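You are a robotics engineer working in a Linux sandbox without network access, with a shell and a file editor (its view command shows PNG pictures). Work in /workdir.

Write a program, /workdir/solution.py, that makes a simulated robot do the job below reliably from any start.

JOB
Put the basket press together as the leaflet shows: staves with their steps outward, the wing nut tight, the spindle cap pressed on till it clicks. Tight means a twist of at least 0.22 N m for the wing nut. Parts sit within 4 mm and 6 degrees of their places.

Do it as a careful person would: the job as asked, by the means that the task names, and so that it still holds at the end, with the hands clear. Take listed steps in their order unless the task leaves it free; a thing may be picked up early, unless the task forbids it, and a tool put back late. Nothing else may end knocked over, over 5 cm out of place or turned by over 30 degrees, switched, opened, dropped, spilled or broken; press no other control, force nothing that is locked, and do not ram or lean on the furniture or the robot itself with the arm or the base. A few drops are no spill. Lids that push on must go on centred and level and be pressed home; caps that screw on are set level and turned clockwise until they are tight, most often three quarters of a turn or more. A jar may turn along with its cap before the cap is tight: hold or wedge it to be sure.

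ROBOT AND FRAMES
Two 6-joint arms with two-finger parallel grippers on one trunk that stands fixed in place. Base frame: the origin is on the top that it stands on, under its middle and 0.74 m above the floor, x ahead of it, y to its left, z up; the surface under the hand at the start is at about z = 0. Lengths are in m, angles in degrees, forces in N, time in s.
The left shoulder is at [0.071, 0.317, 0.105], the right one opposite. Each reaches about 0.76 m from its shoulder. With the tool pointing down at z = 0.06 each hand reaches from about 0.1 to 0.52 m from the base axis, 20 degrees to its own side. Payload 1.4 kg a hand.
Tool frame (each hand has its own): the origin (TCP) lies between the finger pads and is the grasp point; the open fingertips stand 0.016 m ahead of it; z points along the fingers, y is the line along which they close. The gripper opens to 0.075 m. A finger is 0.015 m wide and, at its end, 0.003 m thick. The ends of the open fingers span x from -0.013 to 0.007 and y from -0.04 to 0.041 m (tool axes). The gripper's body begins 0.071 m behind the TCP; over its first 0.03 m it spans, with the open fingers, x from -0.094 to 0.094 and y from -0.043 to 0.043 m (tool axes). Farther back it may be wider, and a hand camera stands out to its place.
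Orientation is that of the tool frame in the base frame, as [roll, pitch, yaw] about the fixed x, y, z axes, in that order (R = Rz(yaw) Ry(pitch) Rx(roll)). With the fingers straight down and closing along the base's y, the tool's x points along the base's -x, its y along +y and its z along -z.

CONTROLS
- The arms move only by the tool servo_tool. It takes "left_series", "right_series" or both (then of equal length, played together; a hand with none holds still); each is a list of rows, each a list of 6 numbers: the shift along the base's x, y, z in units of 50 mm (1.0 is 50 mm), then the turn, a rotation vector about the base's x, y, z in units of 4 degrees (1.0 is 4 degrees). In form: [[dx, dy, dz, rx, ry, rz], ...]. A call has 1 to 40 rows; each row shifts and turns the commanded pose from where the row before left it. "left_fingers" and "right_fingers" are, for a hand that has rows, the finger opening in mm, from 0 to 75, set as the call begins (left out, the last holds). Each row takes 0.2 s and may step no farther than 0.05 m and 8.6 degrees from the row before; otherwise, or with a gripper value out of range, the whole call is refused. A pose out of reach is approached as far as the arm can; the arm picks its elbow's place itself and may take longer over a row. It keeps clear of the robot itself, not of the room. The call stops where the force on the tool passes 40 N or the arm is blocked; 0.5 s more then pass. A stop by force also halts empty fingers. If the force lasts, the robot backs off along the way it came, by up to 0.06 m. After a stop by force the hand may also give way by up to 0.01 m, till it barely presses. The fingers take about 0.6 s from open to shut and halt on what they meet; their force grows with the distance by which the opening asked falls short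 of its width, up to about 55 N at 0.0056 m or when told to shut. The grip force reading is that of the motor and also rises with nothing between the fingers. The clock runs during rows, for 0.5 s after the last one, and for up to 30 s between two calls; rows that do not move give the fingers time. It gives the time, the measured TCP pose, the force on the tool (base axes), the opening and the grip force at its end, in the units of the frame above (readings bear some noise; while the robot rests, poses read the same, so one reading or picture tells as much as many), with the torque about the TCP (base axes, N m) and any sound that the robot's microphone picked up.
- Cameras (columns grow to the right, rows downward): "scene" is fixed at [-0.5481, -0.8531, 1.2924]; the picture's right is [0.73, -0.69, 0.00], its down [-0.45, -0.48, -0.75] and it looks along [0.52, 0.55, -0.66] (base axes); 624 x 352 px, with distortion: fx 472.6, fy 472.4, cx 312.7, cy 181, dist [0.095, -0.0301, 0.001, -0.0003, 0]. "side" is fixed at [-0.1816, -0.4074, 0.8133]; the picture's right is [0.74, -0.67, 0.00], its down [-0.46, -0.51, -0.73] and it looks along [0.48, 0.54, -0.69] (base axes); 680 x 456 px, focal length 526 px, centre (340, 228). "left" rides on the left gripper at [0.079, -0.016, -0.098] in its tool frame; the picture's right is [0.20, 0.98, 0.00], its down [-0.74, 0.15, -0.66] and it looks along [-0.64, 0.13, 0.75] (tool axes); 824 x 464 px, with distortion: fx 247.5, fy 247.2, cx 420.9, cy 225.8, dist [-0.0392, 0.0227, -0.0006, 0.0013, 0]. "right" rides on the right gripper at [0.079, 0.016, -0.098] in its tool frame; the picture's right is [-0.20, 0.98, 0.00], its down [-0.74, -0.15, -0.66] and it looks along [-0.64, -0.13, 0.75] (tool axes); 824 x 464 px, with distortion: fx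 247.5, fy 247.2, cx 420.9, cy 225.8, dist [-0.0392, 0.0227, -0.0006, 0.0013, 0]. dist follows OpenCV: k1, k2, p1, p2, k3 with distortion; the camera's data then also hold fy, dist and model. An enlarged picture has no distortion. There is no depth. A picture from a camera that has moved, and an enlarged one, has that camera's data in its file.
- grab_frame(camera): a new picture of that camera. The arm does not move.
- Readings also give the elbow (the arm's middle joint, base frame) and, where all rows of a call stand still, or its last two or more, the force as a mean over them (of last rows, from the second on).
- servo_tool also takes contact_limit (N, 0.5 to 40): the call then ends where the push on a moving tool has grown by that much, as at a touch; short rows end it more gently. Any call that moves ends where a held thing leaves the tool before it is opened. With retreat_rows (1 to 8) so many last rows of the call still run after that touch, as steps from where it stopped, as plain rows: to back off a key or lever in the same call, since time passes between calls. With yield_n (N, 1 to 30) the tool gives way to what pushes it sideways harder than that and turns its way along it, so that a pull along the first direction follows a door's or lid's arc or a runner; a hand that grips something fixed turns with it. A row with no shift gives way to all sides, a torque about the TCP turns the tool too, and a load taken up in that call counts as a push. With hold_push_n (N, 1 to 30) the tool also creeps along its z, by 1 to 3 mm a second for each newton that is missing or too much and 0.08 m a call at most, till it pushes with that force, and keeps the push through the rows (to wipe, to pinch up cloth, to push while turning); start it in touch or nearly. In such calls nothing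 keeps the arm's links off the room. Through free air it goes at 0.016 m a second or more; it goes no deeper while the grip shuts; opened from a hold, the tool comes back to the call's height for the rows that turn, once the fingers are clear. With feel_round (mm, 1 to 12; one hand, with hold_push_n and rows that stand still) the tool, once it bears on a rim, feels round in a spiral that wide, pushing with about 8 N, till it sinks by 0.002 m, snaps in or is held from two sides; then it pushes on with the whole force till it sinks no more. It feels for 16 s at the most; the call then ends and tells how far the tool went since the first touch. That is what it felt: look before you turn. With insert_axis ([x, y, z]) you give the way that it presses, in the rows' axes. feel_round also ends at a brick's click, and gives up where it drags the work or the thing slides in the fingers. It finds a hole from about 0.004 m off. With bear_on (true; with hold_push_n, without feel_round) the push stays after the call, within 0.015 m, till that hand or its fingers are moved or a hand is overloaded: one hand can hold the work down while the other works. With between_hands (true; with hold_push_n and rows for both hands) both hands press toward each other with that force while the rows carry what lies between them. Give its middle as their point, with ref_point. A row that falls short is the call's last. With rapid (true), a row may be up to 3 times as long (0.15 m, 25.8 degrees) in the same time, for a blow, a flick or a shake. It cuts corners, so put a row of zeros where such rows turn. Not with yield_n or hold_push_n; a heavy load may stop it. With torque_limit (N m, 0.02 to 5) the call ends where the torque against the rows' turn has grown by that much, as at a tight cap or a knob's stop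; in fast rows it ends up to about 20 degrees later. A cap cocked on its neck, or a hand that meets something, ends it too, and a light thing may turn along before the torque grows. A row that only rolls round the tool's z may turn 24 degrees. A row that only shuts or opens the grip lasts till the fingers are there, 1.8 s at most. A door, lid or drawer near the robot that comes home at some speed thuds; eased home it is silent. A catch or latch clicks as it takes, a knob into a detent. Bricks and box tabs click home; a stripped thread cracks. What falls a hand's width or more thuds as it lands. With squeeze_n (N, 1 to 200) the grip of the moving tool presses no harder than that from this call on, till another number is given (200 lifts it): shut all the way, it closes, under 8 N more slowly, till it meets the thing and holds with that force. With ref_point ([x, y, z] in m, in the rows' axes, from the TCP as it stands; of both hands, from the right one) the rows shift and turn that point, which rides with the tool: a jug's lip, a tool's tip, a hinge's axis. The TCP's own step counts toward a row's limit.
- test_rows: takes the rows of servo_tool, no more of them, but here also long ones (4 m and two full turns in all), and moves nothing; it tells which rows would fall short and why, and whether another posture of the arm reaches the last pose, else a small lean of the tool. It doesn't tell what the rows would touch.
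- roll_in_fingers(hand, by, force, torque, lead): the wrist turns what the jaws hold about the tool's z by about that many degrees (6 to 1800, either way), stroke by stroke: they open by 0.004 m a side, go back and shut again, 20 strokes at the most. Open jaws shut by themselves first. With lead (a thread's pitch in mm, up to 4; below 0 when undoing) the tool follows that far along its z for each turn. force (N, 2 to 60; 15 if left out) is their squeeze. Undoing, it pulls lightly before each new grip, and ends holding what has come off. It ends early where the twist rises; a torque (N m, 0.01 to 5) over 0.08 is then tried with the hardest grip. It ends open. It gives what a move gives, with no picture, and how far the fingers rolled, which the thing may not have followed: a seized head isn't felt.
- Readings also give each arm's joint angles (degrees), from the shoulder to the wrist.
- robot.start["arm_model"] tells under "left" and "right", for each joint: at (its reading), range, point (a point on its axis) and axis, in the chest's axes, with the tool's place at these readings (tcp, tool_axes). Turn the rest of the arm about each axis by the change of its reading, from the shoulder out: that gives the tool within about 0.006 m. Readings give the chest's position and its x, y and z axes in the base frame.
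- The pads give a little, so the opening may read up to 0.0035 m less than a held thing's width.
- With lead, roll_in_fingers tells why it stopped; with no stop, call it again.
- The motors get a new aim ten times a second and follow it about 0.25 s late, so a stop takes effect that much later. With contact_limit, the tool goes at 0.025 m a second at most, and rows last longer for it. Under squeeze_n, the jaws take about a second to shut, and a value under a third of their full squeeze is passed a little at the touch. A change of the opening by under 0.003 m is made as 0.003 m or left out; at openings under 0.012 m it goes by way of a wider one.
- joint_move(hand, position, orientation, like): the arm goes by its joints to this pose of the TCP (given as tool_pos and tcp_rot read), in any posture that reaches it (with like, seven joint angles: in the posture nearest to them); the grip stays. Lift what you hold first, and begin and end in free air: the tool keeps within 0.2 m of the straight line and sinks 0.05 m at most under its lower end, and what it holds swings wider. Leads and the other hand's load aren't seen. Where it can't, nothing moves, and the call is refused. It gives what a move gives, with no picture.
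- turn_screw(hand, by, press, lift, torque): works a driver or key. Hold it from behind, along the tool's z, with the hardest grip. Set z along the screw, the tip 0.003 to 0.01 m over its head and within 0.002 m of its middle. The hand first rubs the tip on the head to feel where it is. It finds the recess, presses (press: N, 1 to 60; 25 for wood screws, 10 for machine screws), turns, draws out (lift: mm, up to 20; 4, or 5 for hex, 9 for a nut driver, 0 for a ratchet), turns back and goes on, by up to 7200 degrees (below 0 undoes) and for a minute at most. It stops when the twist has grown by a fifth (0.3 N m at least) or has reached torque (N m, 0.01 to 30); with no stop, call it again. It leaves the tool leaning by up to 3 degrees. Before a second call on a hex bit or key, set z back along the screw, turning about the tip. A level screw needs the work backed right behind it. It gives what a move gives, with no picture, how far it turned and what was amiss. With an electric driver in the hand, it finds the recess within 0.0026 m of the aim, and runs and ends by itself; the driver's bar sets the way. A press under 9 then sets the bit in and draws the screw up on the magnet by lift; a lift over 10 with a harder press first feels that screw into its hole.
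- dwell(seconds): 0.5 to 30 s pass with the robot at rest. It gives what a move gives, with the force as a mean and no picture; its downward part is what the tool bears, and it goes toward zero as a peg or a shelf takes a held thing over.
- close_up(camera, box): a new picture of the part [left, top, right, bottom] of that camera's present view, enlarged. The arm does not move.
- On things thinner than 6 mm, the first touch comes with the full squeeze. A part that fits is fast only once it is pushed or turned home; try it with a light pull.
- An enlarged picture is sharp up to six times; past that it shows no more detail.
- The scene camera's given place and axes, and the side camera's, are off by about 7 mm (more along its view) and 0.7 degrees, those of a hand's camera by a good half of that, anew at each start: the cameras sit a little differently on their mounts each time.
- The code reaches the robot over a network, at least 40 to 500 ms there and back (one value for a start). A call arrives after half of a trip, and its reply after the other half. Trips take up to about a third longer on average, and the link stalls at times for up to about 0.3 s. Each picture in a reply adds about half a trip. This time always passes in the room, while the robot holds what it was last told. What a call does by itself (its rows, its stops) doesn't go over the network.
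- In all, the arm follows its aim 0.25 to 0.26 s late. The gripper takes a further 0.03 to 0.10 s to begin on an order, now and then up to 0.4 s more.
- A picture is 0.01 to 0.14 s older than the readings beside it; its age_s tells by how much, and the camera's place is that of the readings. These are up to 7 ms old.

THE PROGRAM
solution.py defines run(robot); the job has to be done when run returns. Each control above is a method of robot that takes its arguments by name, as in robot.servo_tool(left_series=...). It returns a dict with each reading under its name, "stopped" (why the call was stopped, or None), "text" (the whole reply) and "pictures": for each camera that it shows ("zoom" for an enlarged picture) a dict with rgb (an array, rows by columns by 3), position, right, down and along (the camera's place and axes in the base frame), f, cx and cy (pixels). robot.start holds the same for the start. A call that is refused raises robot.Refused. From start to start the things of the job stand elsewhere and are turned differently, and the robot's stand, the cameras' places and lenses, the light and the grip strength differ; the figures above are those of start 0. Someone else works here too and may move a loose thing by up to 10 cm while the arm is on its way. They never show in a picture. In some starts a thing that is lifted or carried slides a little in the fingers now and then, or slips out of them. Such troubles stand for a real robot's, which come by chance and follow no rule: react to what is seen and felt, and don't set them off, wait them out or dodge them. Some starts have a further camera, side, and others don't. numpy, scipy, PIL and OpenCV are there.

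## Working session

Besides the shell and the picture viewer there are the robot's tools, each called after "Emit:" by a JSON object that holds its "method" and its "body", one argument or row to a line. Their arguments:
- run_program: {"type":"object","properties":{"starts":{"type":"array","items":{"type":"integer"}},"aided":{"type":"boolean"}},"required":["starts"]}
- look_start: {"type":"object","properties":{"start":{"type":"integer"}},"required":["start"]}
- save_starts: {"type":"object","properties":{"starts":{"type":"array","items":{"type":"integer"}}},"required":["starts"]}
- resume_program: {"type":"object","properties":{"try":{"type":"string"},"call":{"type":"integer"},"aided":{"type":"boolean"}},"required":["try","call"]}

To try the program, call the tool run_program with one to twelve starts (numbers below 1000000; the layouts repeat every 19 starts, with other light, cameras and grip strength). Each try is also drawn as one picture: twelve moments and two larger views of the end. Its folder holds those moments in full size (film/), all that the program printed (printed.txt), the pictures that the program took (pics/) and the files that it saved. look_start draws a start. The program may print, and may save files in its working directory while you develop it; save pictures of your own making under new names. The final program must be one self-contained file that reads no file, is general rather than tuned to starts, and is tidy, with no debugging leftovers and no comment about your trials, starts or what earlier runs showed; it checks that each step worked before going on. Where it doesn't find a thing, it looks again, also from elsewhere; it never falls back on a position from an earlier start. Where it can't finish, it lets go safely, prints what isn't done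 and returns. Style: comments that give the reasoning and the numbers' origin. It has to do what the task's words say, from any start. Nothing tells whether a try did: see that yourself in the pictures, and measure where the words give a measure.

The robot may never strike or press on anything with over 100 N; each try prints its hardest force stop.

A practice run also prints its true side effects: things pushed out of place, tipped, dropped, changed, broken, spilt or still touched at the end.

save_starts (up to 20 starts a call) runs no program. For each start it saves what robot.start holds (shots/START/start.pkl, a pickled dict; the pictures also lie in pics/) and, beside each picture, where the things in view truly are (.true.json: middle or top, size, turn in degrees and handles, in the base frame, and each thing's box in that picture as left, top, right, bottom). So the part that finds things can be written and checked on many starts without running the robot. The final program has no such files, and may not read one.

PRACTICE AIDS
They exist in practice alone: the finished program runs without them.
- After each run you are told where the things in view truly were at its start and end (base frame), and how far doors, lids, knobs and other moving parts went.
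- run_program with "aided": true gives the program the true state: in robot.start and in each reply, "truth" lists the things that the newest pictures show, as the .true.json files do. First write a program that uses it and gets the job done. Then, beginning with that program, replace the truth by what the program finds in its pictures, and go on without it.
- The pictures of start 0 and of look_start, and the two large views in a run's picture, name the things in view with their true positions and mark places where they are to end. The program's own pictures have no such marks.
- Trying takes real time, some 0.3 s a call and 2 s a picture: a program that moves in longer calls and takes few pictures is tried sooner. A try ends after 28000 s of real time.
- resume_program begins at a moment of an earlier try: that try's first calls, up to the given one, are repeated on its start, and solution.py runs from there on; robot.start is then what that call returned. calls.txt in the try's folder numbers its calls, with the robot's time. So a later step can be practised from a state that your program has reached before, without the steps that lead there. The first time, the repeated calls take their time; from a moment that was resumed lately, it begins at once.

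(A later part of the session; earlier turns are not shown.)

Emit:
{"method": "run_program", "body": {
  "starts": [209,210,211,212,213,214],
  "aided": true
}}

```text
start 209: the program ran to its end; ended at 2060 s after 818 calls; force stops 0; side effects: none; picture: runs/045_start209/film.png
truly, at the start (base frame, m): drain plate middle [0.245, -0.156, 0.011], turned -74.0 degrees; beech stave middle [0.415, 0.46, 0.053], turned 80.0 degrees; beech stave middle [0.405, 0.399, 0.053], turned 80.0 degrees; beech stave middle [0.394, 0.337, 0.053], turned 80.0 degrees; beech stave middle [0.384, 0.276, 0.053], turned 80.0 degrees; beech stave middle [0.491, 0.447, 0.053], turned -100.0 degrees; beech stave middle [0.48, 0.386, 0.053], turned -100.0 degrees; beech stave middle [0.47, 0.325, 0.053], turned -100.0 degrees; beech stave middle [0.46, 0.264, 0.053], turned -100.0 degrees; wide hoop middle [0.225, 0.007, 0.007], turned -78.0 degrees; narrow hoop middle [0.404, -0.023, 0.007], turned -82.0 degrees; press plate middle [0.478, -0.221, 0.044], turned -120.0 degrees; thrust collar middle [0.322, 0.299, 0.005], turned -67.0 degrees; wing nut middle [0.24, 0.42, 0.013], turned -96.0 degrees; spindle cap middle [0.337, 0.44, 0.011], turned -69.0 degrees; tea light middle [0.41, -0.59, 0.028], turned 114.0 degrees
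truly, at the end (base frame, m): drain plate middle [0.35, 0.15, 0.047], turned 41.0 degrees; beech stave middle [0.313, 0.187, 0.084], turned 45.0 degrees; beech stave middle [0.35, 0.201, 0.084], turned -1.0 degrees; beech stave middle [0.386, 0.186, 0.084], turned -45.0 degrees; beech stave middle [0.297, 0.15, 0.083], turned 90.0 degrees; beech stave middle [0.313, 0.113, 0.083], turned 135.0 degrees; beech stave middle [0.387, 0.113, 0.084], turned -135.0 degrees; beech stave middle [0.35, 0.097, 0.083], turned -180.0 degrees; beech stave middle [0.401, 0.15, 0.084], turned -90.0 degrees; wide hoop middle [0.349, 0.149, 0.075], turned -89.0 degrees; narrow hoop middle [0.349, 0.149, 0.111], turned -90.0 degrees; press plate middle [0.35, 0.15, 0.102], turned 8.0 degrees; thrust collar middle [0.35, 0.15, 0.151], turned 9.0 degrees; wing nut middle [0.35, 0.15, 0.178], turned 165.0 degrees; spindle cap middle [0.337, 0.44, 0.011], turned -69.0 degrees; tea light middle [0.31, -0.59, 0.028], turned 153.0 degrees
                                                                                                                                                                                                                                                                                                                                                                                                                                                                                                                                                                                                                                                                                                                                                                                                                                                                                                                                                                                                                                                                                                                                                                                                                                                                                                                                                                                                                       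                                                                                                                                                                                                                                                                                                                                                                                                                                                                                                                                                                                                                                                                                                                                                                                                                                                                                                                                                                                                                                                                                2059s cpu 276 ['D143drain', 'D229stave', 'D415stave', 'D522stave', 'D637press', 'D775wing ']

start 210: the simulator could not run this start; take another

start 211: the program ran to its end; ended at 8200 s after 2856 calls; force stops 0; side effects: none; picture: runs/045_start211/film.png
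truly, at the start (base frame, m): drain plate middle [0.245, -0.253, 0.011], turned -66.0 degrees; beech stave middle [0.391, 0.466, 0.053], turned 89.0 degrees; beech stave middle [0.39, 0.404, 0.053], turned 89.0 degrees; beech stave middle [0.388, 0.342, 0.053], turned 89.0 degrees; beech stave middle [0.387, 0.28, 0.053], turned 89.0 degrees; beech stave middle [0.468, 0.464, 0.053], turned -91.0 degrees; beech stave middle [0.466, 0.402, 0.053], turned -91.0 degrees; beech stave middle [0.465, 0.34, 0.053], turned -91.0 degrees; beech stave middle [0.463, 0.278, 0.053], turned -91.0 degrees; wide hoop middle [0.192, -0.017, 0.007], turned -60.0 degrees; narrow hoop middle [0.417, -0.025, 0.007], turned -91.0 degrees; press plate middle [0.428, -0.22, 0.044], turned -115.0 degrees; thrust collar middle [0.221, 0.23, 0.005], turned -115.0 degrees; wing nut middle [0.234, 0.402, 0.013], turned -65.0 degrees; spindle cap middle [0.263, 0.532, 0.011], turned -104.0 degrees; tea light middle [0.41, -0.59, 0.028], turned 114.0 degrees
truly, at the end (base frame, m): drain plate middle [0.35, 0.15, 0.047], turned -142.0 degrees; beech stave middle [0.387, 0.186, 0.084], turned -45.0 degrees; beech stave middle [0.401, 0.15, 0.084], turned -90.0 degrees; beech stave middle [0.35, 0.202, 0.084], turned 0.0 degrees; beech stave middle [0.313, 0.113, 0.084], turned 135.0 degrees; beech stave middle [0.15, 0.533, 0.008], turned 82.0 degrees; beech stave middle [0.298, 0.15, 0.083], turned 90.0 degrees; beech stave middle [0.35, 0.098, 0.084], turned -179.0 degrees; beech stave middle [0.313, 0.188, 0.083], turned 45.0 degrees; wide hoop middle [0.349, 0.151, 0.075], turned -90.0 degrees; narrow hoop middle [0.349, 0.151, 0.111], turned -89.0 degrees; press plate middle [0.351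, 0.15, 0.102], turned -52.0 degrees; thrust collar middle [0.329, 0.169, 0.081], turned -159.0 degrees; wing nut middle [0.234, 0.402, 0.013], turned -65.0 degrees; spindle cap middle [0.263, 0.532, 0.011], turned -104.0 degrees; tea light middle [0.31, -0.59, 0.028], turned 153.0 degrees
truly, parts that move: pink glass lantern strap turns from -128 (shut) to 128 (open) degrees: 124.2 at the start, 124.2 to 124.2 on the way, 124.2 at the end
                                                                                                                                                                                                                                                                                                                                                                                                                                                                                                                                                                                                                                                                                                                                                                                                                                                                                                                                                                                                                                                                                                                                                                                                                                                                                                                                                                                                                                                                                                                                                                                                                 8200s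 cpu 2828 ['D124drain', 'D240stave', 'D312stave', 'D399stave', 'D562stave', '615:and can take the stave to its seat', '635:and can take the stave to its seat', '651:and can take the stave to its seat', '667:and can take the stave to its seat', '681:and can take the stave to its seat', '699:and can take the stave to its seat', '717:and can take the stave to its seat', '735:and can take the stave to its seat', '753:and can take the stave to its seat', 'D851stave', '951:fingers did not close on the stave: the widt', '986:fingers did not close on the stave: the widt', '1023:fingers did not close on the stave: the widt', '1055:fingers did not close on the stave: the widt', '1089:fingers did not close on the stave: the widt', '1121:fingers did not close on the stave: the widt', '1184:fingers did not close on the stave: the widt', '1209:fingers did not close on the stave: the widt', '1232:fingers did not close on the stave: the widt']

start 212: the program ran to its end; ended at 21175 s after 8261 calls; force stops 0; side effects: none; picture: runs/045_start212/film.png
truly, at the start (base frame, m): drain plate middle [0.21, -0.143, 0.011], turned -97.0 degrees; beech stave middle [0.387, 0.44, 0.053], turned 104.0 degrees; beech stave middle [0.402, 0.38, 0.053], turned 104.0 degrees; beech stave middle [0.417, 0.32, 0.053], turned 104.0 degrees; beech stave middle [0.432, 0.26, 0.053], turned 104.0 degrees; beech stave middle [0.462, 0.459, 0.053], turned -76.0 degrees; beech stave middle [0.477, 0.398, 0.053], turned -76.0 degrees; beech stave middle [0.491, 0.338, 0.053], turned -76.0 degrees; beech stave middle [0.506, 0.278, 0.053], turned -76.0 degrees; wide hoop middle [0.216, 0.024, 0.007], turned -68.0 degrees; narrow hoop middle [0.483, -0.076, 0.007],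 turned -103.0 degrees; press plate middle [0.422, -0.238, 0.044], turned -100.0 degrees; thrust collar middle [0.236, 0.326, 0.005], turned -106.0 degrees; wing nut middle [0.146, 0.322, 0.013], turned -86.0 degrees; spindle cap middle [0.164, 0.401, 0.011], turned -79.0 degrees; tea light middle [0.41, -0.59, 0.028], turned 114.0 degrees
truly, at the end (base frame, m): drain plate middle [0.35, 0.15, 0.047], turned -174.0 degrees; beech stave middle [0.401, 0.15, 0.084], turned -90.0 degrees; beech stave middle [0.297, 0.15, 0.083], turned 90.0 degrees; beech stave middle [0.386, 0.186, 0.084], turned -45.0 degrees; beech stave middle [0.35, 0.098, 0.083], turned -180.0 degrees; beech stave middle [0.313, 0.113, 0.083], turned 135.0 degrees; beech stave middle [0.376, 0.259, 0.007], turned 94.0 degrees; beech stave middle [0.313, 0.187, 0.083], turned 45.0 degrees; beech stave middle [0.35, 0.202, 0.084], turned -1.0 degrees; wide hoop middle [0.349, 0.15, 0.075], turned -90.0 degrees; narrow hoop middle [0.348, 0.149, 0.111], turned -90.0 degrees; press plate middle [0.35, 0.15, 0.102], turned -14.0 degrees; thrust collar middle [0.35, 0.149, 0.151], turned 115.0 degrees; wing nut middle [0.35, 0.15, 0.178], turned -61.0 degrees; spindle cap middle [0.164, 0.401, 0.011], turned -79.0 degrees; stave holder middle [0.456, 0.352, 0.01], turned -66.0 degrees
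                                                                                                                                                                                                                                                                                                                                                                                                                                                                                                                                                                                                                                                                                                                                                                                                                                                                                                                                                                                                                                                                                                                                                                                                                                                                                                                                                                                                                                                                                                                                                                                                                                                            21175s cpu 2571 ['D116drain', 'D197stave', '276:stave cannot be lined up', '323:stave cannot be lined up', 'D420stave', 'D503stave', '646:stave does not go down to its seat', '771:stave does not go down to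 its seat', '890:stave does not go down to its seat', '1111:stave does not go down to its seat', '1235:stave does not go down to its seat', '1360:stave does not go down to its seat', '1547:stave does not go down to its seat', '1666:stave does not go down to its seat', '1799:stave does not go down to its seat', '1994:stave does not go down to its seat', '2113:stave does not go down to its seat', '2239:stave does not go down to its seat', '2422:stave does not go down to its seat', '2564:stave does not go down to its seat', '2701:stave does not go down to its seat', '2897:stave does not go down to its seat', '3014:stave does not go down to its seat', '3136:stave does not go down to its seat']

start 213: the program ran to its end; ended at 5582 s after 2036 calls; force stops 0; side effects: none; picture: runs/045_start213/film.png
truly, at the start (base frame, m): drain plate middle [0.281, -0.267, 0.011], turned -61.0 degrees; beech stave middle [0.378, 0.505, 0.053], turned 97.0 degrees; beech stave middle [0.385, 0.443, 0.053], turned 97.0 degrees; beech stave middle [0.393, 0.382, 0.053], turned 97.0 degrees; beech stave middle [0.401, 0.32, 0.053], turned 97.0 degrees; beech stave middle [0.454, 0.514, 0.053], turned -83.0 degrees; beech stave middle [0.462, 0.453, 0.053], turned -83.0 degrees; beech stave middle [0.469, 0.391, 0.054], turned -83.0 degrees; beech stave middle [0.476, 0.33, 0.054], turned -83.0 degrees; wide hoop middle [0.217, 0.047, 0.007], turned -74.0 degrees; narrow hoop middle [0.408, -0.018, 0.007], turned -57.0 degrees; press plate middle [0.454, -0.232, 0.044], turned -80.0 degrees; thrust collar middle [0.272, 0.365, 0.005], turned -55.0 degrees; wing nut middle [0.158, 0.354, 0.013], turned -108.0 degrees; spindle cap middle [0.303, 0.432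, 0.011], turned -81.0 degrees; tea light middle [0.41, -0.59, 0.028], turned 114.0 degrees
truly, at the end (base frame, m): drain plate middle [0.35, 0.149, 0.047], turned 17.0 degrees; beech stave middle [0.313, 0.113, 0.084], turned 135.0 degrees; beech stave middle [0.35, 0.202, 0.084], turned 0.0 degrees; beech stave middle [0.387, 0.186, 0.084], turned -45.0 degrees; beech stave middle [0.248, 0.191, 0.008], turned -62.0 degrees; beech stave middle [0.298, 0.15, 0.083], turned 90.0 degrees; beech stave middle [0.35, 0.098, 0.084], turned -180.0 degrees; beech stave middle [0.386, 0.114, 0.084], turned -135.0 degrees; beech stave middle [0.402, 0.15, 0.084], turned -90.0 degrees; wide hoop middle [0.349, 0.151, 0.075], turned -90.0 degrees; narrow hoop middle [0.349, 0.15, 0.111], turned -89.0 degrees; press plate middle [0.35, 0.151, 0.102], turned -47.0 degrees; thrust collar middle [0.35, 0.149, 0.151], turned -177.0 degrees; wing nut middle [0.35, 0.15, 0.178], turned 29.0 degrees; spindle cap middle [0.303, 0.432, 0.011], turned -81.0 degrees; tea light middle [0.31, -0.59, 0.028], turned 153.0 degrees
truly, parts that move: pink glass lantern strap turns from -128 (shut) to 128 (open) degrees: 124.2 at the start, 124.2 to 124.2 on the way, 124.2 at the end
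                                                                                                                                                                                                                                                                                                                                                                                                                                                                                                                                                                                                                                                                                                                                                                                                                                                                                                                                                                                                                                                                                                                                                                                                                                                                                                                                                                                                                                                                                                                                                                                                                                                                                 5582s cpu 1693 ['D181stave', '262:stave cannot be lined up', 'D327stave', 'D458stave', 'D552stave', 'D650stave', '803:and can take the stave to its seat', '822:and can take the stave to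 its seat', '862:and can take the stave to its seat', '890:and can take the stave to its seat', '1130:and can take the stave to its seat', '1166:and can take the stave to its seat', '1182:and can take the stave to its seat', '1209:and can take the stave to its seat', '1236:and can take the stave to its seat', '1279:and can take the stave to its seat', '1306:and can take the stave to its seat', '1333:and can take the stave to its seat', '1373:and can take the stave to its seat', '1396:and can take the stave to its seat', '1421:and can take the stave to its seat', '1444:and can take the stave to its seat', '1543:and can take the stave to its seat', '1568:and can take the stave to its seat']

start 214: the program ran to its end; ended at 15511 s after 5813 calls; force stops 0; side effects: pressoir grid was dropped, not set down; pressoir plate was dropped, not set down; pressoir narrow was dropped, not set down; pressoir collar was dropped, not set down; picture: runs/045_start214/film.png
truly, at the start (base frame, m): drain plate middle [0.244, -0.221, 0.011], turned -77.0 degrees; beech stave middle [0.326, 0.456, 0.053], turned 101.0 degrees; beech stave middle [0.338, 0.395, 0.053], turned 101.0 degrees; beech stave middle [0.349, 0.334, 0.053], turned 101.0 degrees; beech stave middle [0.361, 0.273, 0.053], turned 101.0 degrees; beech stave middle [0.402, 0.47, 0.053], turned -79.0 degrees; beech stave middle [0.413, 0.409, 0.053], turned -79.0 degrees; beech stave middle [0.424, 0.348, 0.053], turned -79.0 degrees; beech stave middle [0.436, 0.288, 0.053], turned -79.0 degrees; wide hoop middle [0.162, 0.012, 0.007], turned -104.0 degrees; narrow hoop middle [0.381, -0.057, 0.007], turned -117.0 degrees; press plate middle [0.416, -0.264, 0.044], turned -106.0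 degrees; thrust collar middle [0.259, 0.332, 0.005], turned -99.0 degrees; wing nut middle [0.198, 0.398, 0.013], turned -81.0 degrees; spindle cap middle [0.323, 0.539, 0.011], turned -78.0 degrees; tea light middle [0.41, -0.59, 0.028], turned 114.0 degrees
truly, at the end (base frame, m): drain plate middle [0.238, -0.131, 0.011], turned -4.0 degrees; beech stave middle [0.35, 0.201, 0.084], turned 0.0 degrees; beech stave middle [0.386, 0.113, 0.084], turned -135.0 degrees; beech stave middle [0.386, 0.186, 0.084], turned -45.0 degrees; beech stave middle [0.313, 0.113, 0.083], turned 135.0 degrees; beech stave middle [0.35, 0.098, 0.083], turned -180.0 degrees; beech stave middle [0.313, 0.187, 0.084], turned 45.0 degrees; beech stave middle [0.401, 0.15, 0.084], turned -90.0 degrees; beech stave middle [0.297, 0.15, 0.083], turned 90.0 degrees; wide hoop middle [0.349, 0.149, 0.075], turned -86.0 degrees; narrow hoop middle [0.349, 0.149, 0.111], turned 90.0 degrees; press plate middle [0.35, 0.15, 0.095], turned -15.0 degrees; thrust collar middle [0.321, 0.21, 0.053], turned -158.0 degrees; wing nut middle [0.198, 0.398, 0.013], turned -81.0 degrees; spindle cap middle [0.323, 0.539, 0.011], turned -78.0 degrees; stave holder middle [0.382, 0.373, 0.01], turned -80.0 degrees
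truly, parts that move: pink glass lantern strap turns from -128 (shut) to 128 (open) degrees: 124.2 at the start, 124.2 to 124.2 on the way, 124.2 at the end
                                                                                                                                                                                                                                                                                                                                                                                                                                                                                                                                                                                                                                                                                                                                                                                                                                                                                                                                                                                                                                                                                                                                                                                                                                                                                                                                                                                                                      15511s cpu 4110 ['D131drain', '197:and can take the drain plate to its seat', '215:and can take the drain plate to its seat', '231:and can take the drain plate to its seat', '247:and can take the drain plate to its seat', '283:and can take the drain plate to its seat', '301:and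 can take the drain plate to its seat', '317:and can take the drain plate to its seat', '335:and can take the drain plate to its seat', '353:and can take the drain plate to its seat', '383:and can take the drain plate to its seat', '399:and can take the drain plate to its seat', '433:and can take the drain plate to its seat', '449:and can take the drain plate to its seat', '487:and can take the drain plate to its seat', '503:and can take the drain plate to its seat', '521:and can take the drain plate to its seat', '539:and can take the drain plate to its seat', '555:and can take the drain plate to its seat', '573:and can take the drain plate to its seat', '603:and can take the drain plate to its seat', '619:and can take the drain plate to its seat', '635:and can take the drain plate to its seat', '651:and can take the drain plate to its seat']
```

```bash
cd /workdir; for s in 209 211 212 213 214; do echo "=== $s"; grep -E "DROP|TRUE|LOST|STAGE" runs/045_start$s/printed.txt | cut -c1-190 | awk '{k=$0; sub(/^ *\[[0-9]+[^\]]*\]/,"",k); if(substr(k,1,28)==p){c++; if(c>1) next} else c=0; p=substr(k,1,28); print}' | head -60; done
```

```text
=== 209
  [143] DROP drain plate glide [243.99 -80.73  93.03]
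  TRUE [(array([246., -91.,  20.]), 14, -111.0)] FOUND (array([245., -91.,  19.]), 14)
  [229] DROP stave glide [344.75 249.66  99.98]
  TRUE [(array([313., 321.,  14.]), 109, 29.0)] FOUND (array([312., 322.,  16.]), 108)
  [415] DROP stave lift [472.03 390.51  33.82]
  TRUE [(array([477., 390.,  53.]), 3, -99.0)] FOUND (array([476., 387.,  53.]), 4)
[482 1187s] plan stave left lean 0 strain 6.7 drop 0 yaws -9 171 STAGE [406.47 400.87   8.01] tilt 1 cpu 181
  [522] DROP stave line [394.76 152.29  51.15]
  TRUE [(array([401., 153.,  83.]), 2, -90.0)] FOUND (array([400., 151.,  83.]), 1)
  [637] DROP press plate glide [427.03  18.3  201.85]
  TRUE [(array([494.,  -8.,  25.]), 109, 122.0)] FOUND (array([493.,  -9.,  27.]), 108)
[658 1637s] plan press plate right lean -70 strain 11.7 drop 0 yaws 141 156 STAGE [ 270. -120.    0.] tilt 0 cpu 235
  [775] DROP wing nut lift [232.38 422.5   22.94]
  TRUE [(array([232., 421.,  13.]), 0, -95.0)] FOUND (array([233., 422.,  11.]), 0)
=== 211
  [124] DROP drain plate glide [ 314.41 -180.38  108.19]
  TRUE [(array([ 313., -179.,   11.]), 0, -61.0)] FOUND (array([ 312., -180.,   10.]), 0)
  [240] DROP stave lift [450.55 407.63  41.02]
  TRUE [(array([457., 407.,  53.]), 3, -91.0)] FOUND (array([457., 405.,  53.]), 4)
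  [312] DROP stave lift [385.71 470.13  27.31]
  TRUE [(array([380., 471.,  53.]), 3, 89.0)] FOUND (array([381., 469.,  55.]), 3)
  [399] DROP stave lift [449.69 407.91  23.25]
  TRUE [(array([513., 405.,  10.]), 103, -95.0)] FOUND (array([514., 407.,  13.]), 103)
[432 1032s] plan stave left lean 59 strain 24.4 drop 0 yaws -5 -42 STAGE [ 205.01 -148.93   15.88] tilt 96 cpu 184
[464 1124s] plan stave left lean 59 strain 15.2 drop 0 yaws -37 143 STAGE [187.26 451.69  15.88] tilt 96 cpu 191
[490 1190s] plan stave left lean 61 strain 6.0 drop 0 yaws 147 -1 STAGE [451.64 409.17   6.83] tilt 1 cpu 198
  [562] DROP stave glide [466.64 177.17  92.16]
  TRUE [(array([487., 163.,   7.]), 96, -85.0)] FOUND (array([488., 163.,   9.]), 95)
  TRUE [(array([487., 163.,   7.]), 96, -85.0)] FOUND (array([487., 163.,   8.]), 96)
[769 2076s] plan stave left lean 59 strain 28.6 drop 0 yaws 10 134 STAGE [182.67 506.5   15.88] tilt 96 cpu 501
[797 2153s] plan stave left lean 61 strain 6.1 drop 0 yaws 138 -1 STAGE [452.78 471.16   6.83] tilt 1 cpu 507
  [851] DROP stave glide [457.41 205.13  82.49]
  TRUE [(array([507., 284.,   8.]), 90, 145.0)] FOUND (array([506., 285.,  10.]), 90)
[937 2578s] plan stave left lean 65 strain 15.1 drop 0 yaws -124 -21 STAGE [194.25 522.72   4.  ] tilt 90 cpu 640
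  TRUE [(array([507., 284.,   8.]), 90, 145.0)] FOUND (array([506., 286.,  10.]), 89)
[976 2699s] plan stave left lean 65 strain 15.2 drop 0 yaws -123 -36 STAGE [158.59 452.3    4.  ] tilt 90 cpu 674
  TRUE [(array([508., 283.,   8.]), 90, 144.0)] FOUND (array([507., 285.,  11.]), 90)
[1013 2799s] plan stave left lean 65 strain 15.3 drop 0 yaws -125 -50 STAGE [150.59 473.66   4.  ] tilt 90 cpu 705
  TRUE [(array([509., 283.,   8.]), 90, 144.0)] FOUND (array([508., 285.,  10.]), 90)
[1046 2883s] plan stave left lean 65 strain 15.2 drop 0 yaws -126 -36 STAGE [158.4  452.04   4.  ] tilt 90 cpu 734
  TRUE [(array([509., 283.,   8.]), 90, 144.0)] FOUND (array([508., 285.,  10.]), 90)
[1078 2962s] plan stave left lean 65 strain 15.2 drop 0 yaws -125 -50 STAGE [180.56 443.64   4.  ] tilt 90 cpu 764
  TRUE [(array([510., 283.,   8.]), 90, 143.0)] FOUND (array([509., 285.,  10.]), 89)
[1112 3049s] plan stave left lean 65 strain 15.2 drop 0 yaws -127 -9 STAGE [166.97 532.95   4.  ] tilt 90 cpu 795
  TRUE [(array([511., 282.,   8.]), 90, 142.0)] FOUND (array([510., 284.,  11.]), 90)
[1148 3140s] plan stave left lean 65 strain 15.2 drop 0 yaws -127 175 STAGE [102.71 544.51   4.  ] tilt 90 cpu 823
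[1172 3204s] plan stave left lean 55 strain 6.4 drop 0 yaws 175 179 STAGE [383.15 286.42   6.83] tilt 1 cpu 831
  TRUE [(array([147., 537.,   8.]), 90, 83.0)] FOUND (array([146., 540.,  11.]), 90)
[1198 3276s] plan stave left lean 55 strain 6.5 drop 0 yaws 175 179 STAGE [383.15 286.42   6.83] tilt 1 cpu 858
  TRUE [(array([145., 536.,   8.]), 90, 83.0)] FOUND (array([145., 540.,  12.]), 90)
[1223 3351s] plan stave left lean 55 strain 6.6 drop 0 yaws 173 179 STAGE [383.15 286.42   6.83] tilt 1 cpu 886
  TRUE [(array([144., 536.,   8.]), 90, 83.0)] FOUND (array([143., 538.,  12.]), 90)
[1247 3427s] plan stave left lean 55 strain 6.7 drop 0 yaws 174 179 STAGE [383.15 286.42   6.83] tilt 1 cpu 914
  TRUE [(array([142., 535.,   8.]), 90, 82.0)] FOUND (array([140., 538.,  12.]), 90)
[1270 3499s] plan stave left lean 55 strain 6.9 drop 0 yaws 174 179 STAGE [383.15 286.42   6.83] tilt 1 cpu 941
LOST fitting the staves
  [1292] DROP wide hoop lift [179.46 -18.53  18.31]
  TRUE [(array([182., -19.,   7.]), 0, -60.0)] FOUND (array([180., -20.,   7.]), 0)
  [1370] DROP narrow hoop glide [391.24 -29.85  36.63]
  TRUE [(array([395., -29.,   7.]), 0, -90.0)] FOUND (array([394., -30.,   6.]), 0)
  [1445] DROP press plate glide [416.6  -35.24 138.83]
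  TRUE [(array([342., -57.,  44.]), 0, -76.0)] FOUND (array([342., -56.,  46.]), 0)
  [1531] DROP thrust collar glide [324.69 170.16 225.38]
  TRUE [(array([321., 172.,  81.]), 144, -159.0)] FOUND (array([320., 172.,  81.]), 37)
  TRUE [(array([321., 172.,  81.]), 144, -159.0)] FOUND (array([550.,  70.,  46.]), 72)
[1668 4400s] plan thrust collar right lean -15 strain 10.5 drop 0 yaws -57 -48 STAGE [210. -90.   0.] tilt 0 cpu 1141
  TRUE [(array([321., 172.,  81.]), 145, -159.0)] FOUND (array([562., 368.,  15.]), 72)
  TRUE [(array([321., 172.,  81.]), 145, -159.0)] FOUND (array([ 232., -462.,   16.]), 54)
LOST fitting the thrust collar
=== 212
  [116] DROP drain plate glide [308.43 -55.76 185.63]
  TRUE [(array([306., -54.,  11.]), 0, -77.0)] FOUND (array([308., -55.,  12.]), 0)
  [197] DROP stave glide [294.38 180.31 152.47]
  TRUE [(array([ 79., 138.,   7.]), 96, -77.0)] FOUND (array([ 78., 138.,   7.]), 96)
  [420] DROP stave line [303.49 149.85  55.33]
  TRUE [(array([297., 149.,  83.]), 2, 90.0)] FOUND (array([297., 149.,  83.]), 2)
  [503] DROP stave lift [484.44 337.2   40.28]
  TRUE [(array([494., 328.,  59.]), 11, -76.0)] FOUND (array([494., 338.,  54.]), 1)
  TRUE [(array([447., 450.,  53.]), 3, -67.0), (array([470., 392.,  53.]), 3, -67.0), (array([525., 294.,  25.]), 102, -73.0)] FOUND (array([524., 296.,  27.]), 102)
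[923 2295s] plan stave left lean 44 strain 32.2 drop 0 yaws 12 -76 STAGE [318.48 -74.64  15.88] tilt 96 cpu 265
[946 2353s] plan stave left lean 59 strain 20.4 drop 0 yaws -80 -59 STAGE [245.71 460.    15.88] tilt 96 cpu 272
[977 2434s] plan stave left lean 61 strain 11.1 drop 0 yaws -63 14 STAGE [486.87 336.8    7.13] tilt 1 cpu 280
  TRUE [(array([448., 451.,  53.]), 3, -67.0), (array([471., 393.,  53.]), 3, -67.0), (array([534., 359.,  24.]), 89, -67.0)] FOUND (array([534., 361.,  26.]), 89)
[1391 3487s] plan stave left lean 79 strain 20.3 drop 0 yaws 4 -46 STAGE [207.65 573.82  15.88] tilt 96 cpu 347
[1420 3566s] plan stave left lean 61 strain 11.1 drop 0 yaws -43 14 STAGE [486.87 336.8    7.13] tilt 1 cpu 354
  TRUE [(array([449., 451.,  53.]), 3, -67.0), (array([472., 393.,  53.]), 3, -67.0), (array([534., 362.,  24.]), 89, -65.0)] FOUND (array([535., 364.,  26.]), 89)
[1828 4607s] plan stave left lean 79 strain 20.3 drop 0 yaws 7 -41 STAGE [144.79 570.83  15.88] tilt 96 cpu 419
[1854 4676s] plan stave left lean 61 strain 11.1 drop 0 yaws -45 14 STAGE [486.87 336.8    7.13] tilt 1 cpu 426
  TRUE [(array([450., 451.,  53.]), 3, -67.0), (array([473., 393.,  53.]), 3, -67.0), (array([540., 351.,  28.]), 80, -73.0)] FOUND (array([540., 353.,  30.]), 80)
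[2268 5719s] plan stave left lean 79 strain 20.3 drop 0 yaws 15 125 STAGE [236.73 471.59  15.88] tilt 96 cpu 491
[2293 5783s] plan stave left lean 61 strain 11.1 drop 0 yaws 122 14 STAGE [486.87 336.8    7.13] tilt 1 cpu 499
  TRUE [(array([451., 450.,  53.]), 3, -66.0), (array([475., 394.,  53.]), 3, -66.0), (array([538., 357.,  27.]), 84, -68.0)] FOUND (array([539., 360.,  28.]), 83)
[2730 6885s] plan stave left lean 79 strain 20.2 drop 0 yaws 11 -16 STAGE [ 74.95 552.65  15.88] tilt 96 cpu 562
[2756 6952s] plan stave left lean 61 strain 11.1 drop 0 yaws -19 14 STAGE [486.87 336.8    7.13] tilt 1 cpu 568
  TRUE [(array([452., 451.,  53.]), 3, -66.0), (array([476., 394.,  53.]), 3, -66.0), (array([540., 356.,  28.]), 82, -65.0)] FOUND (array([540., 358.,  28.]), 81)
[3165 7981s] plan stave left lean 79 strain 20.3 drop 0 yaws 17 -30 STAGE [109.37 563.22  15.88] tilt 96 cpu 629
[3189 8043s] plan stave left lean 61 strain 11.1 drop 0 yaws -33 14 STAGE [486.87 336.8    7.13] tilt 1 cpu 636
  TRUE [(array([453., 451.,  53.]), 3, -66.0), (array([477., 394.,  53.]), 3, -66.0), (array([527., 397.,   7.]), 96, 4.0)] FOUND (array([528., 400.,   8.]), 95)
[3591 9062s] plan stave left lean -69 strain 21.8 drop 0 yaws 98 132 STAGE [331.13 385.06  15.88] tilt 96 cpu 697
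[3616 9124s] plan stave left lean 61 strain 11.0 drop 0 yaws 132 14 STAGE [486.87 336.8    7.13] tilt 1 cpu 705
  TRUE [(array([454., 451.,  53.]), 3, -66.0), (array([532., 387.,   7.]), 96, -4.0)] FOUND (array([532., 389.,   8.]), 95)
[4022 10153s] plan stave left lean 44 strain 20.8 drop 0 yaws 90 120 STAGE [293.67 469.63  15.88] tilt 96 cpu 767
[4047 10221s] plan stave left lean 61 strain 11.2 drop 0 yaws 124 14 STAGE [486.87 336.8    7.13] tilt 1 cpu 775
  TRUE [(array([454., 451.,  53.]), 3, -66.0), (array([543., 361.,  28.]), 85, -62.0)] FOUND (array([542., 362.,  31.]), 85)
[4446 11237s] plan stave left lean 79 strain 20.3 drop 0 yaws 7 152 STAGE [251.48 488.34  15.88] tilt 96 cpu 836
[4475 11318s] plan stave left lean 61 strain 11.0 drop 0 yaws 155 14 STAGE [486.87 336.8    7.13] tilt 1 cpu 844
  TRUE [(array([455., 452.,  53.]), 3, -66.0), (array([533., 388.,   7.]), 96, 0.0)] FOUND (array([533., 390.,   9.]), 96)
[4886 12364s] plan stave left lean 44 strain 22.7 drop 0 yaws 84 92 STAGE [271.65 373.23  15.88] tilt 96 cpu 907
[4946 12528s] plan stave left lean 61 strain 11.2 drop 0 yaws 87 14 STAGE [486.87 336.8    7.13] tilt 1 cpu 915
  TRUE [(array([453., 450.,  53.]), 3, -67.0), (array([475., 393.,  53.]), 3, -67.0), (array([538., 358.,  25.]), 87, -68.0)] FOUND (array([538., 359.,  26.]), 86)
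[5346 13551s] plan stave left lean 79 strain 20.2 drop 0 yaws 6 136 STAGE [303.92 447.77  15.88] tilt 96 cpu 982
[5374 13626s] plan stave left lean 61 strain 11.1 drop 0 yaws 131 14 STAGE [486.87 336.8    7.13] tilt 1 cpu 989
  TRUE [(array([453., 450.,  53.]), 3, -67.0), (array([476., 393.,  53.]), 3, -67.0), (array([539., 357.,  25.]), 86, -65.0)] FOUND (array([540., 359.,  28.]), 86)
[5789 14666s] plan stave left lean 79 strain 20.3 drop 0 yaws 13 -45 STAGE [146.81 512.99  15.88] tilt 96 cpu 1053
[5820 14749s] plan stave left lean 61 strain 11.1 drop 0 yaws -48 14 STAGE [486.87 336.8    7.13] tilt 1 cpu 1061
  TRUE [(array([454., 450.,  53.]), 3, -67.0), (array([477., 393.,  53.]), 3, -67.0), (array([532., 392.,   7.]), 96, 13.0)] FOUND (array([532., 395.,   8.]), 96)
[6221 15767s] plan stave left lean 81 strain 16.0 drop 0 yaws 103 14 STAGE [486.87 336.8    7.13] tilt 1 cpu 1124
[6379 16187s] plan stave left lean 61 strain 11.5 drop 0 yaws -68 14 STAGE [486.87 336.8    7.13] tilt 1 cpu 1144
  TRUE [(array([455., 450.,  53.]), 3, -67.0), (array([478., 394.,  53.]), 3, -67.0), (array([503., 336.,  53.]), 3, -67.0)] FOUND (array([502., 336.,  52.]), 1)
LOST fitting the staves
[6796 17230s] plan stave left lean 30 strain 6.0 drop 0 yaws 14 -166 STAGE [437.52 260.7    7.13] tilt 1 cpu 1186
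[6802 17242s] plan stave left lean 0 strain 6.6 drop 0 yaws 14 -166 STAGE [437.52 260.7    7.13] tilt 1 cpu 1189
  TRUE [(array([377., 259.,   7.]), 96, 93.0)] FOUND (array([377., 258.,   7.]), 96)
[6972 17671s] plan stave left lean 0 strain 6.9 drop 0 yaws 23 -166 STAGE [437.52 260.7    7.13] tilt 1 cpu 1329
  TRUE [(array([376., 258.,   7.]), 96, 94.0)] FOUND (array([375., 258.,   7.]), 96)
  TRUE [(array([376., 258.,   7.]), 96, 94.0)] FOUND (array([375., 258.,   6.]), 95)
LOST fitting the staves
[8022 20587s] plan narrow hoop right lean 35 strain 5.6 drop 0 yaws 77 60 STAGE [420. -60.   0.] tilt 0 cpu 2476
  [8038] DROP narrow hoop glide [476.36 -77.89  25.41]
  TRUE [(array([481., -76.,   7.]), 0, -102.0)] FOUND (array([482., -77.,   9.]), 0)
=== 213
  [181] DROP stave glide [366.92 315.44  79.07]
  TRUE [(array([339., 376.,  12.]), 83, -91.0)] FOUND (array([338., 376.,  15.]), 83)
[203 466s] plan stave left lean 79 strain 14.9 drop 0 yaws 2 -164 STAGE [344.91 -76.85  15.88] tilt 96 cpu 114
  [327] DROP stave glide [309.78 162.18  77.73]
  TRUE [(array([251., 194.,   8.]), 90, -62.0)] FOUND (array([249., 194.,  11.]), 90)
  [458] DROP stave glide [368.38 295.37  94.06]
  TRUE [(array([319., 330.,   8.]), 90, 37.0)] FOUND (array([319., 331.,  11.]), 90)
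[479 1197s] plan stave left lean 61 strain 5.8 drop 0 yaws 131 7 STAGE [451.01 517.36   7.35] tilt 1 cpu 246
  [552] DROP stave glide [406.8  326.2  216.85]
  TRUE [(array([422., 423.,  27.]), 96, 20.0)] FOUND (array([421., 424.,  30.]), 96)
[578 1463s] plan stave left lean 61 strain 6.4 drop 0 yaws 112 7 STAGE [451.01 517.36   7.35] tilt 1 cpu 301
  [650] DROP stave lift [468.4  394.69  44.55]
  TRUE [(array([527., 405.,  10.]), 103, -84.0)] FOUND (array([526., 406.,  11.]), 104)
[682 1733s] plan stave left lean 44 strain 15.4 drop 0 yaws 5 1 STAGE [ 73.22 538.82  15.88] tilt 96 cpu 359
[707 1802s] plan stave left lean 61 strain 6.1 drop 0 yaws -1 7 STAGE [451.01 517.36   7.35] tilt 1 cpu 370
  TRUE [(array([251., 194.,   8.]), 90, -62.0)] FOUND (array([251., 194.,  10.]), 90)
  TRUE [(array([251., 194.,   8.]), 90, -62.0)] FOUND (array([250., 194.,  10.]), 91)
LOST fitting the staves
  TRUE [(array([140.,  55.,   7.]), 0, -73.0)] FOUND (array([140.,  55.,   7.]), 0)
  [1678] DROP wide hoop glide [212.77 106.23 117.76]
  TRUE [(array([218., 111.,  32.]), 26, -77.0)] FOUND (array([218., 111.,  31.]), 26)
[1745 4847s] plan narrow hoop right lean 35 strain 5.9 drop 0 yaws -57 -30 STAGE [420. -90.   0.] tilt 0 cpu 1572
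  [1758] DROP narrow hoop lift [406.08 -30.02  16.93]
  TRUE [(array([406., -27.,   7.]), 0, -60.0)] FOUND (array([407., -28.,   7.]), 0)
  [1838] DROP press plate glide [ 479.9  -178.82   64.75]
  TRUE [(array([ 522., -149.,   44.]), 0, -77.0)] FOUND (array([ 522., -150.,   47.]), 0)
  [1927] DROP thrust collar lift [270.99 369.63  23.24]
  TRUE [(array([270., 369.,   5.]), 0, -58.0)] FOUND (array([269., 370.,   4.]), 0)
  [1987] DROP wing nut lift [161.53 359.39  22.89]
  TRUE [(array([161., 352.,  13.]), 0, -124.0)] FOUND (array([159., 353.,  10.]), 0)
=== 214
  [131] DROP drain plate glide [290.58  65.63 210.97]
  TRUE [(array([ 237., -135.,   11.]), 180, -4.0)] FOUND (array([ 237., -136.,   12.]), 180)
  TRUE [(array([ 237., -135.,   11.]), 180, -4.0)] FOUND (array([ 236., -135.,   13.]), 180)
LOST fitting the drain plate
  [695] DROP stave glide [434.49 275.    60.25]
  TRUE [(array([496., 388.,   8.]), 90, -149.0)] FOUND (array([497., 388.,   9.]), 90)
  [769] DROP stave glide [317.24 232.94  84.37]
  TRUE [(array([287., 352.,   7.]), 96, 40.0)] FOUND (array([289., 353.,   9.]), 96)
[801 2628s] plan stave left lean 81 strain 15.6 drop 0 yaws 132 168 STAGE [255.84 500.6   15.88] tilt 96 cpu 910
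[824 2696s] plan stave left lean 61 strain 5.9 drop 0 yaws 168 10 STAGE [433.89 281.36   7.81] tilt 1 cpu 918
  TRUE [(array([467., 487.,   7.]), 96, -77.0)] FOUND (array([468., 488.,   9.]), 96)
[892 2897s] plan stave left lean 79 strain 15.3 drop 0 yaws 9 163 STAGE [224.76 526.34  15.88] tilt 96 cpu 957
[918 2978s] plan stave left lean 61 strain 5.9 drop 0 yaws 166 10 STAGE [433.89 281.36   7.81] tilt 1 cpu 964
[1021 3292s] plan stave left lean 61 strain 6.1 drop 0 yaws -4 10 STAGE [433.89 281.36   7.81] tilt 1 cpu 983
  TRUE [(array([406., 466.,  54.]), 0, -80.0)] FOUND (array([407., 465.,  54.]), 0)
  [1174] DROP stave glide [431.79 269.46 197.57]
  TRUE [(array([485.,  64.,   7.]), 96, 5.0)] FOUND (array([485.,  64.,   8.]), 96)
[1230 3895s] plan stave left lean -71 strain 15.2 drop 0 yaws 93 -32 STAGE [140.5  535.1   15.88] tilt 96 cpu 1079
[1258 3982s] plan stave left lean 61 strain 6.0 drop 0 yaws -36 10 STAGE [401.71 464.55   7.81] tilt 1 cpu 1087
  [1330] DROP stave glide [479.46 326.77 132.32]
  TRUE [(array([498., 268.,   8.]), 90, 52.0)] FOUND (array([499., 268.,  11.]), 90)
[1360 4266s] plan stave left lean 85 strain 15.7 drop 0 yaws 142 -34 STAGE [249.38 513.44   4.  ] tilt 90 cpu 1126
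  [1426] DROP stave lift [366.07 270.4   43.42]
  TRUE [(array([361., 269.,  53.]), 3, 100.0)] FOUND (array([361., 270.,  55.]), 3)
[1502 4644s] plan wide hoop left lean 10 strain 5.8 drop 0 yaws -104 -60 STAGE [180. -30.   0.] tilt 0 cpu 1149
  [1513] DROP wide hoop glide [160.36  -2.03  21.93]
  TRUE [(array([162.,  -3.,   7.]), 0, -87.0)] FOUND (array([161.,  -5.,   7.]), 0)
  [2551] DROP narrow hoop glide [400.05  55.26 210.16]
  TRUE [(array([445.,  -7.,   7.]), 180, 36.0)] FOUND (array([445.,  -8.,   6.]), 0)
  [2623] DROP press plate glide [ 453.32 -130.28  152.16]
  TRUE [(array([ 437., -115.,   44.]), 0, -100.0)] FOUND (array([ 436., -116.,   46.]), 0)
  TRUE [(array([ 437., -115.,   44.]), 0, -100.0)] FOUND (array([ 436., -115.,   46.]), 0)
  [2728] DROP thrust collar glide [320.63 226.78 226.49]
  TRUE [(array([323., 205.,  53.]), 90, -158.0)] FOUND (array([322., 206.,  54.]), 90)
  TRUE [(array([323., 205.,  53.]), 90, -158.0)] FOUND (array([323., 206.,  54.]), 90)
LOST fitting the thrust collar
```

```bash
cd /workdir; for s in 209 211 212 213 214; do d=runs/045_start$s; echo $s $(ls -lt --time-style=+%H:%M $d | awk 'NR==2{print $6}') $(ls -ltr --time-style=+%H:%M $d | awk 'NR==2{print $6}'); done; df -h . | tail -1; echo; grep -n "" runs/045_start211/printed.txt | sed -n '/\[937 /,/\[976 /p' | cut -d: -f2- | cut -c1-170 | head -24; echo ...;  sed -n '/\[1148 /,/\[1198 /p' runs/045_start211/printed.txt | grep -v "  down" | cut -c1-170 | head -40
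```

```text
209 19:20 00:00
211 21:13 00:00
212 02:12 00:00
213 20:28 00:00
214 23:38 00:00
/dev/vda        252G   19G   63G  23% /

[937 2578s] plan stave left lean 65 strain 15.1 drop 0 yaws -124 -21 STAGE [194.25 522.72   4.  ] tilt 90 cpu 640
  inspect stave 0.59 468 [ 0.99 -3.16 -2.07 -0.27  0.44 -0.77]
  gripped stave 0.0 [ 1.94 -0.08  4.6   0.04 -0.79  0.08]
  [951] TROUBLE the fingers did not close on the stave: the width is wrong
Beginning again, since the fingers did not close on the stave: the width is wrong
saved stave 953
  on press stave 0.22 380 [446.75 278.28   7.35]
  on press stave 0.19 388 [445.2  284.63   7.54]
  on press stave 0.14 423 [448.23 283.23   7.18]
   best of [(590, 90), (590, 90), (588, 90), (588, 90), (588, 90), (431, 97), (431, 97), (430, 97), (430, 97), (370, 92), (337, 84), (335, 84)]
  rummage stave [500.   285.46  30.  ] 0.61 1660 [505.98 285.83  10.18] 90
   best of [(743, 89), (536, 97), (227, 75), (214, 86), (-47, 88), (-56, 88)]
  closer 0.59 2208 [506.17 286.03  10.15] 89
  TRUE [(array([507., 284.,   8.]), 90, 145.0)] FOUND (array([506., 286.,  10.]), 89)
saved found 976
[976 2699s] plan stave left lean 65 strain 15.2 drop 0 yaws -123 -36 STAGE [158.59 452.3    4.  ] tilt 90 cpu 674
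...
[1148 3140s] plan stave left lean 65 strain 15.2 drop 0 yaws -127 175 STAGE [102.71 544.51   4.  ] tilt 90 cpu 823
  inspect stave 0.57 568 [ 1.05 -1.37 -2.38  0.12  0.86 -0.38]
  gripped stave 29.6 [-0.24 -0.37  0.21 -0.15 -0.01 -0.29]
  load 0.59 [ 0.41 -0.19  0.25  0.06 -0.32 -0.34] 0.59 [ 0.41 -0.16  0.26  0.11 -0.33 -0.4 ]
  inspect stave 0.54 531 [ 1.02 -0.66  1.72  0.88 -0.19 -0.06]
  released stave [ 1.02 -0.66  1.72  0.88 -0.19 -0.06]
saved stave 1172
[1172 3204s] plan stave left lean 55 strain 6.4 drop 0 yaws 175 179 STAGE [383.15 286.42   6.83] tilt 1 cpu 831
  inspect stave 0.66 578 [-0.73 -0.97  1.07 -0.12  0.43 -0.12]
  gripped stave 0.0 [-1.71 -0.85  2.13 -0.05  0.68 -0.36]
  [1184] TROUBLE the fingers did not close on the stave: the width is wrong
Beginning again, since the fingers did not close on the stave: the width is wrong
saved stave 1186
   best of [(554, 90), (553, 90), (551, 90), (551, 90), (551, 90), (551, 90), (550, 90), (549, 90), (549, 90), (272, 97), (272, 97), (269, 97)]
  rummage stave [151.   539.23  30.  ] 0.58 1704 [146.56 540.15  11.9 ] 90
   best of [(717, 90), (265, 86), (95, 92), (15, 96), (-48, 89), (-81, 87)]
  closer 0.56 2277 [146.47 540.01  10.96] 90
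  TRUE [(array([147., 537.,   8.]), 90, 83.0)] FOUND (array([146., 540.,  11.]), 90)
saved found 1198
[1198 3276s] plan stave left lean 55 strain 6.5 drop 0 yaws 175 179 STAGE [383.15 286.42   6.83] tilt 1 cpu 858
```

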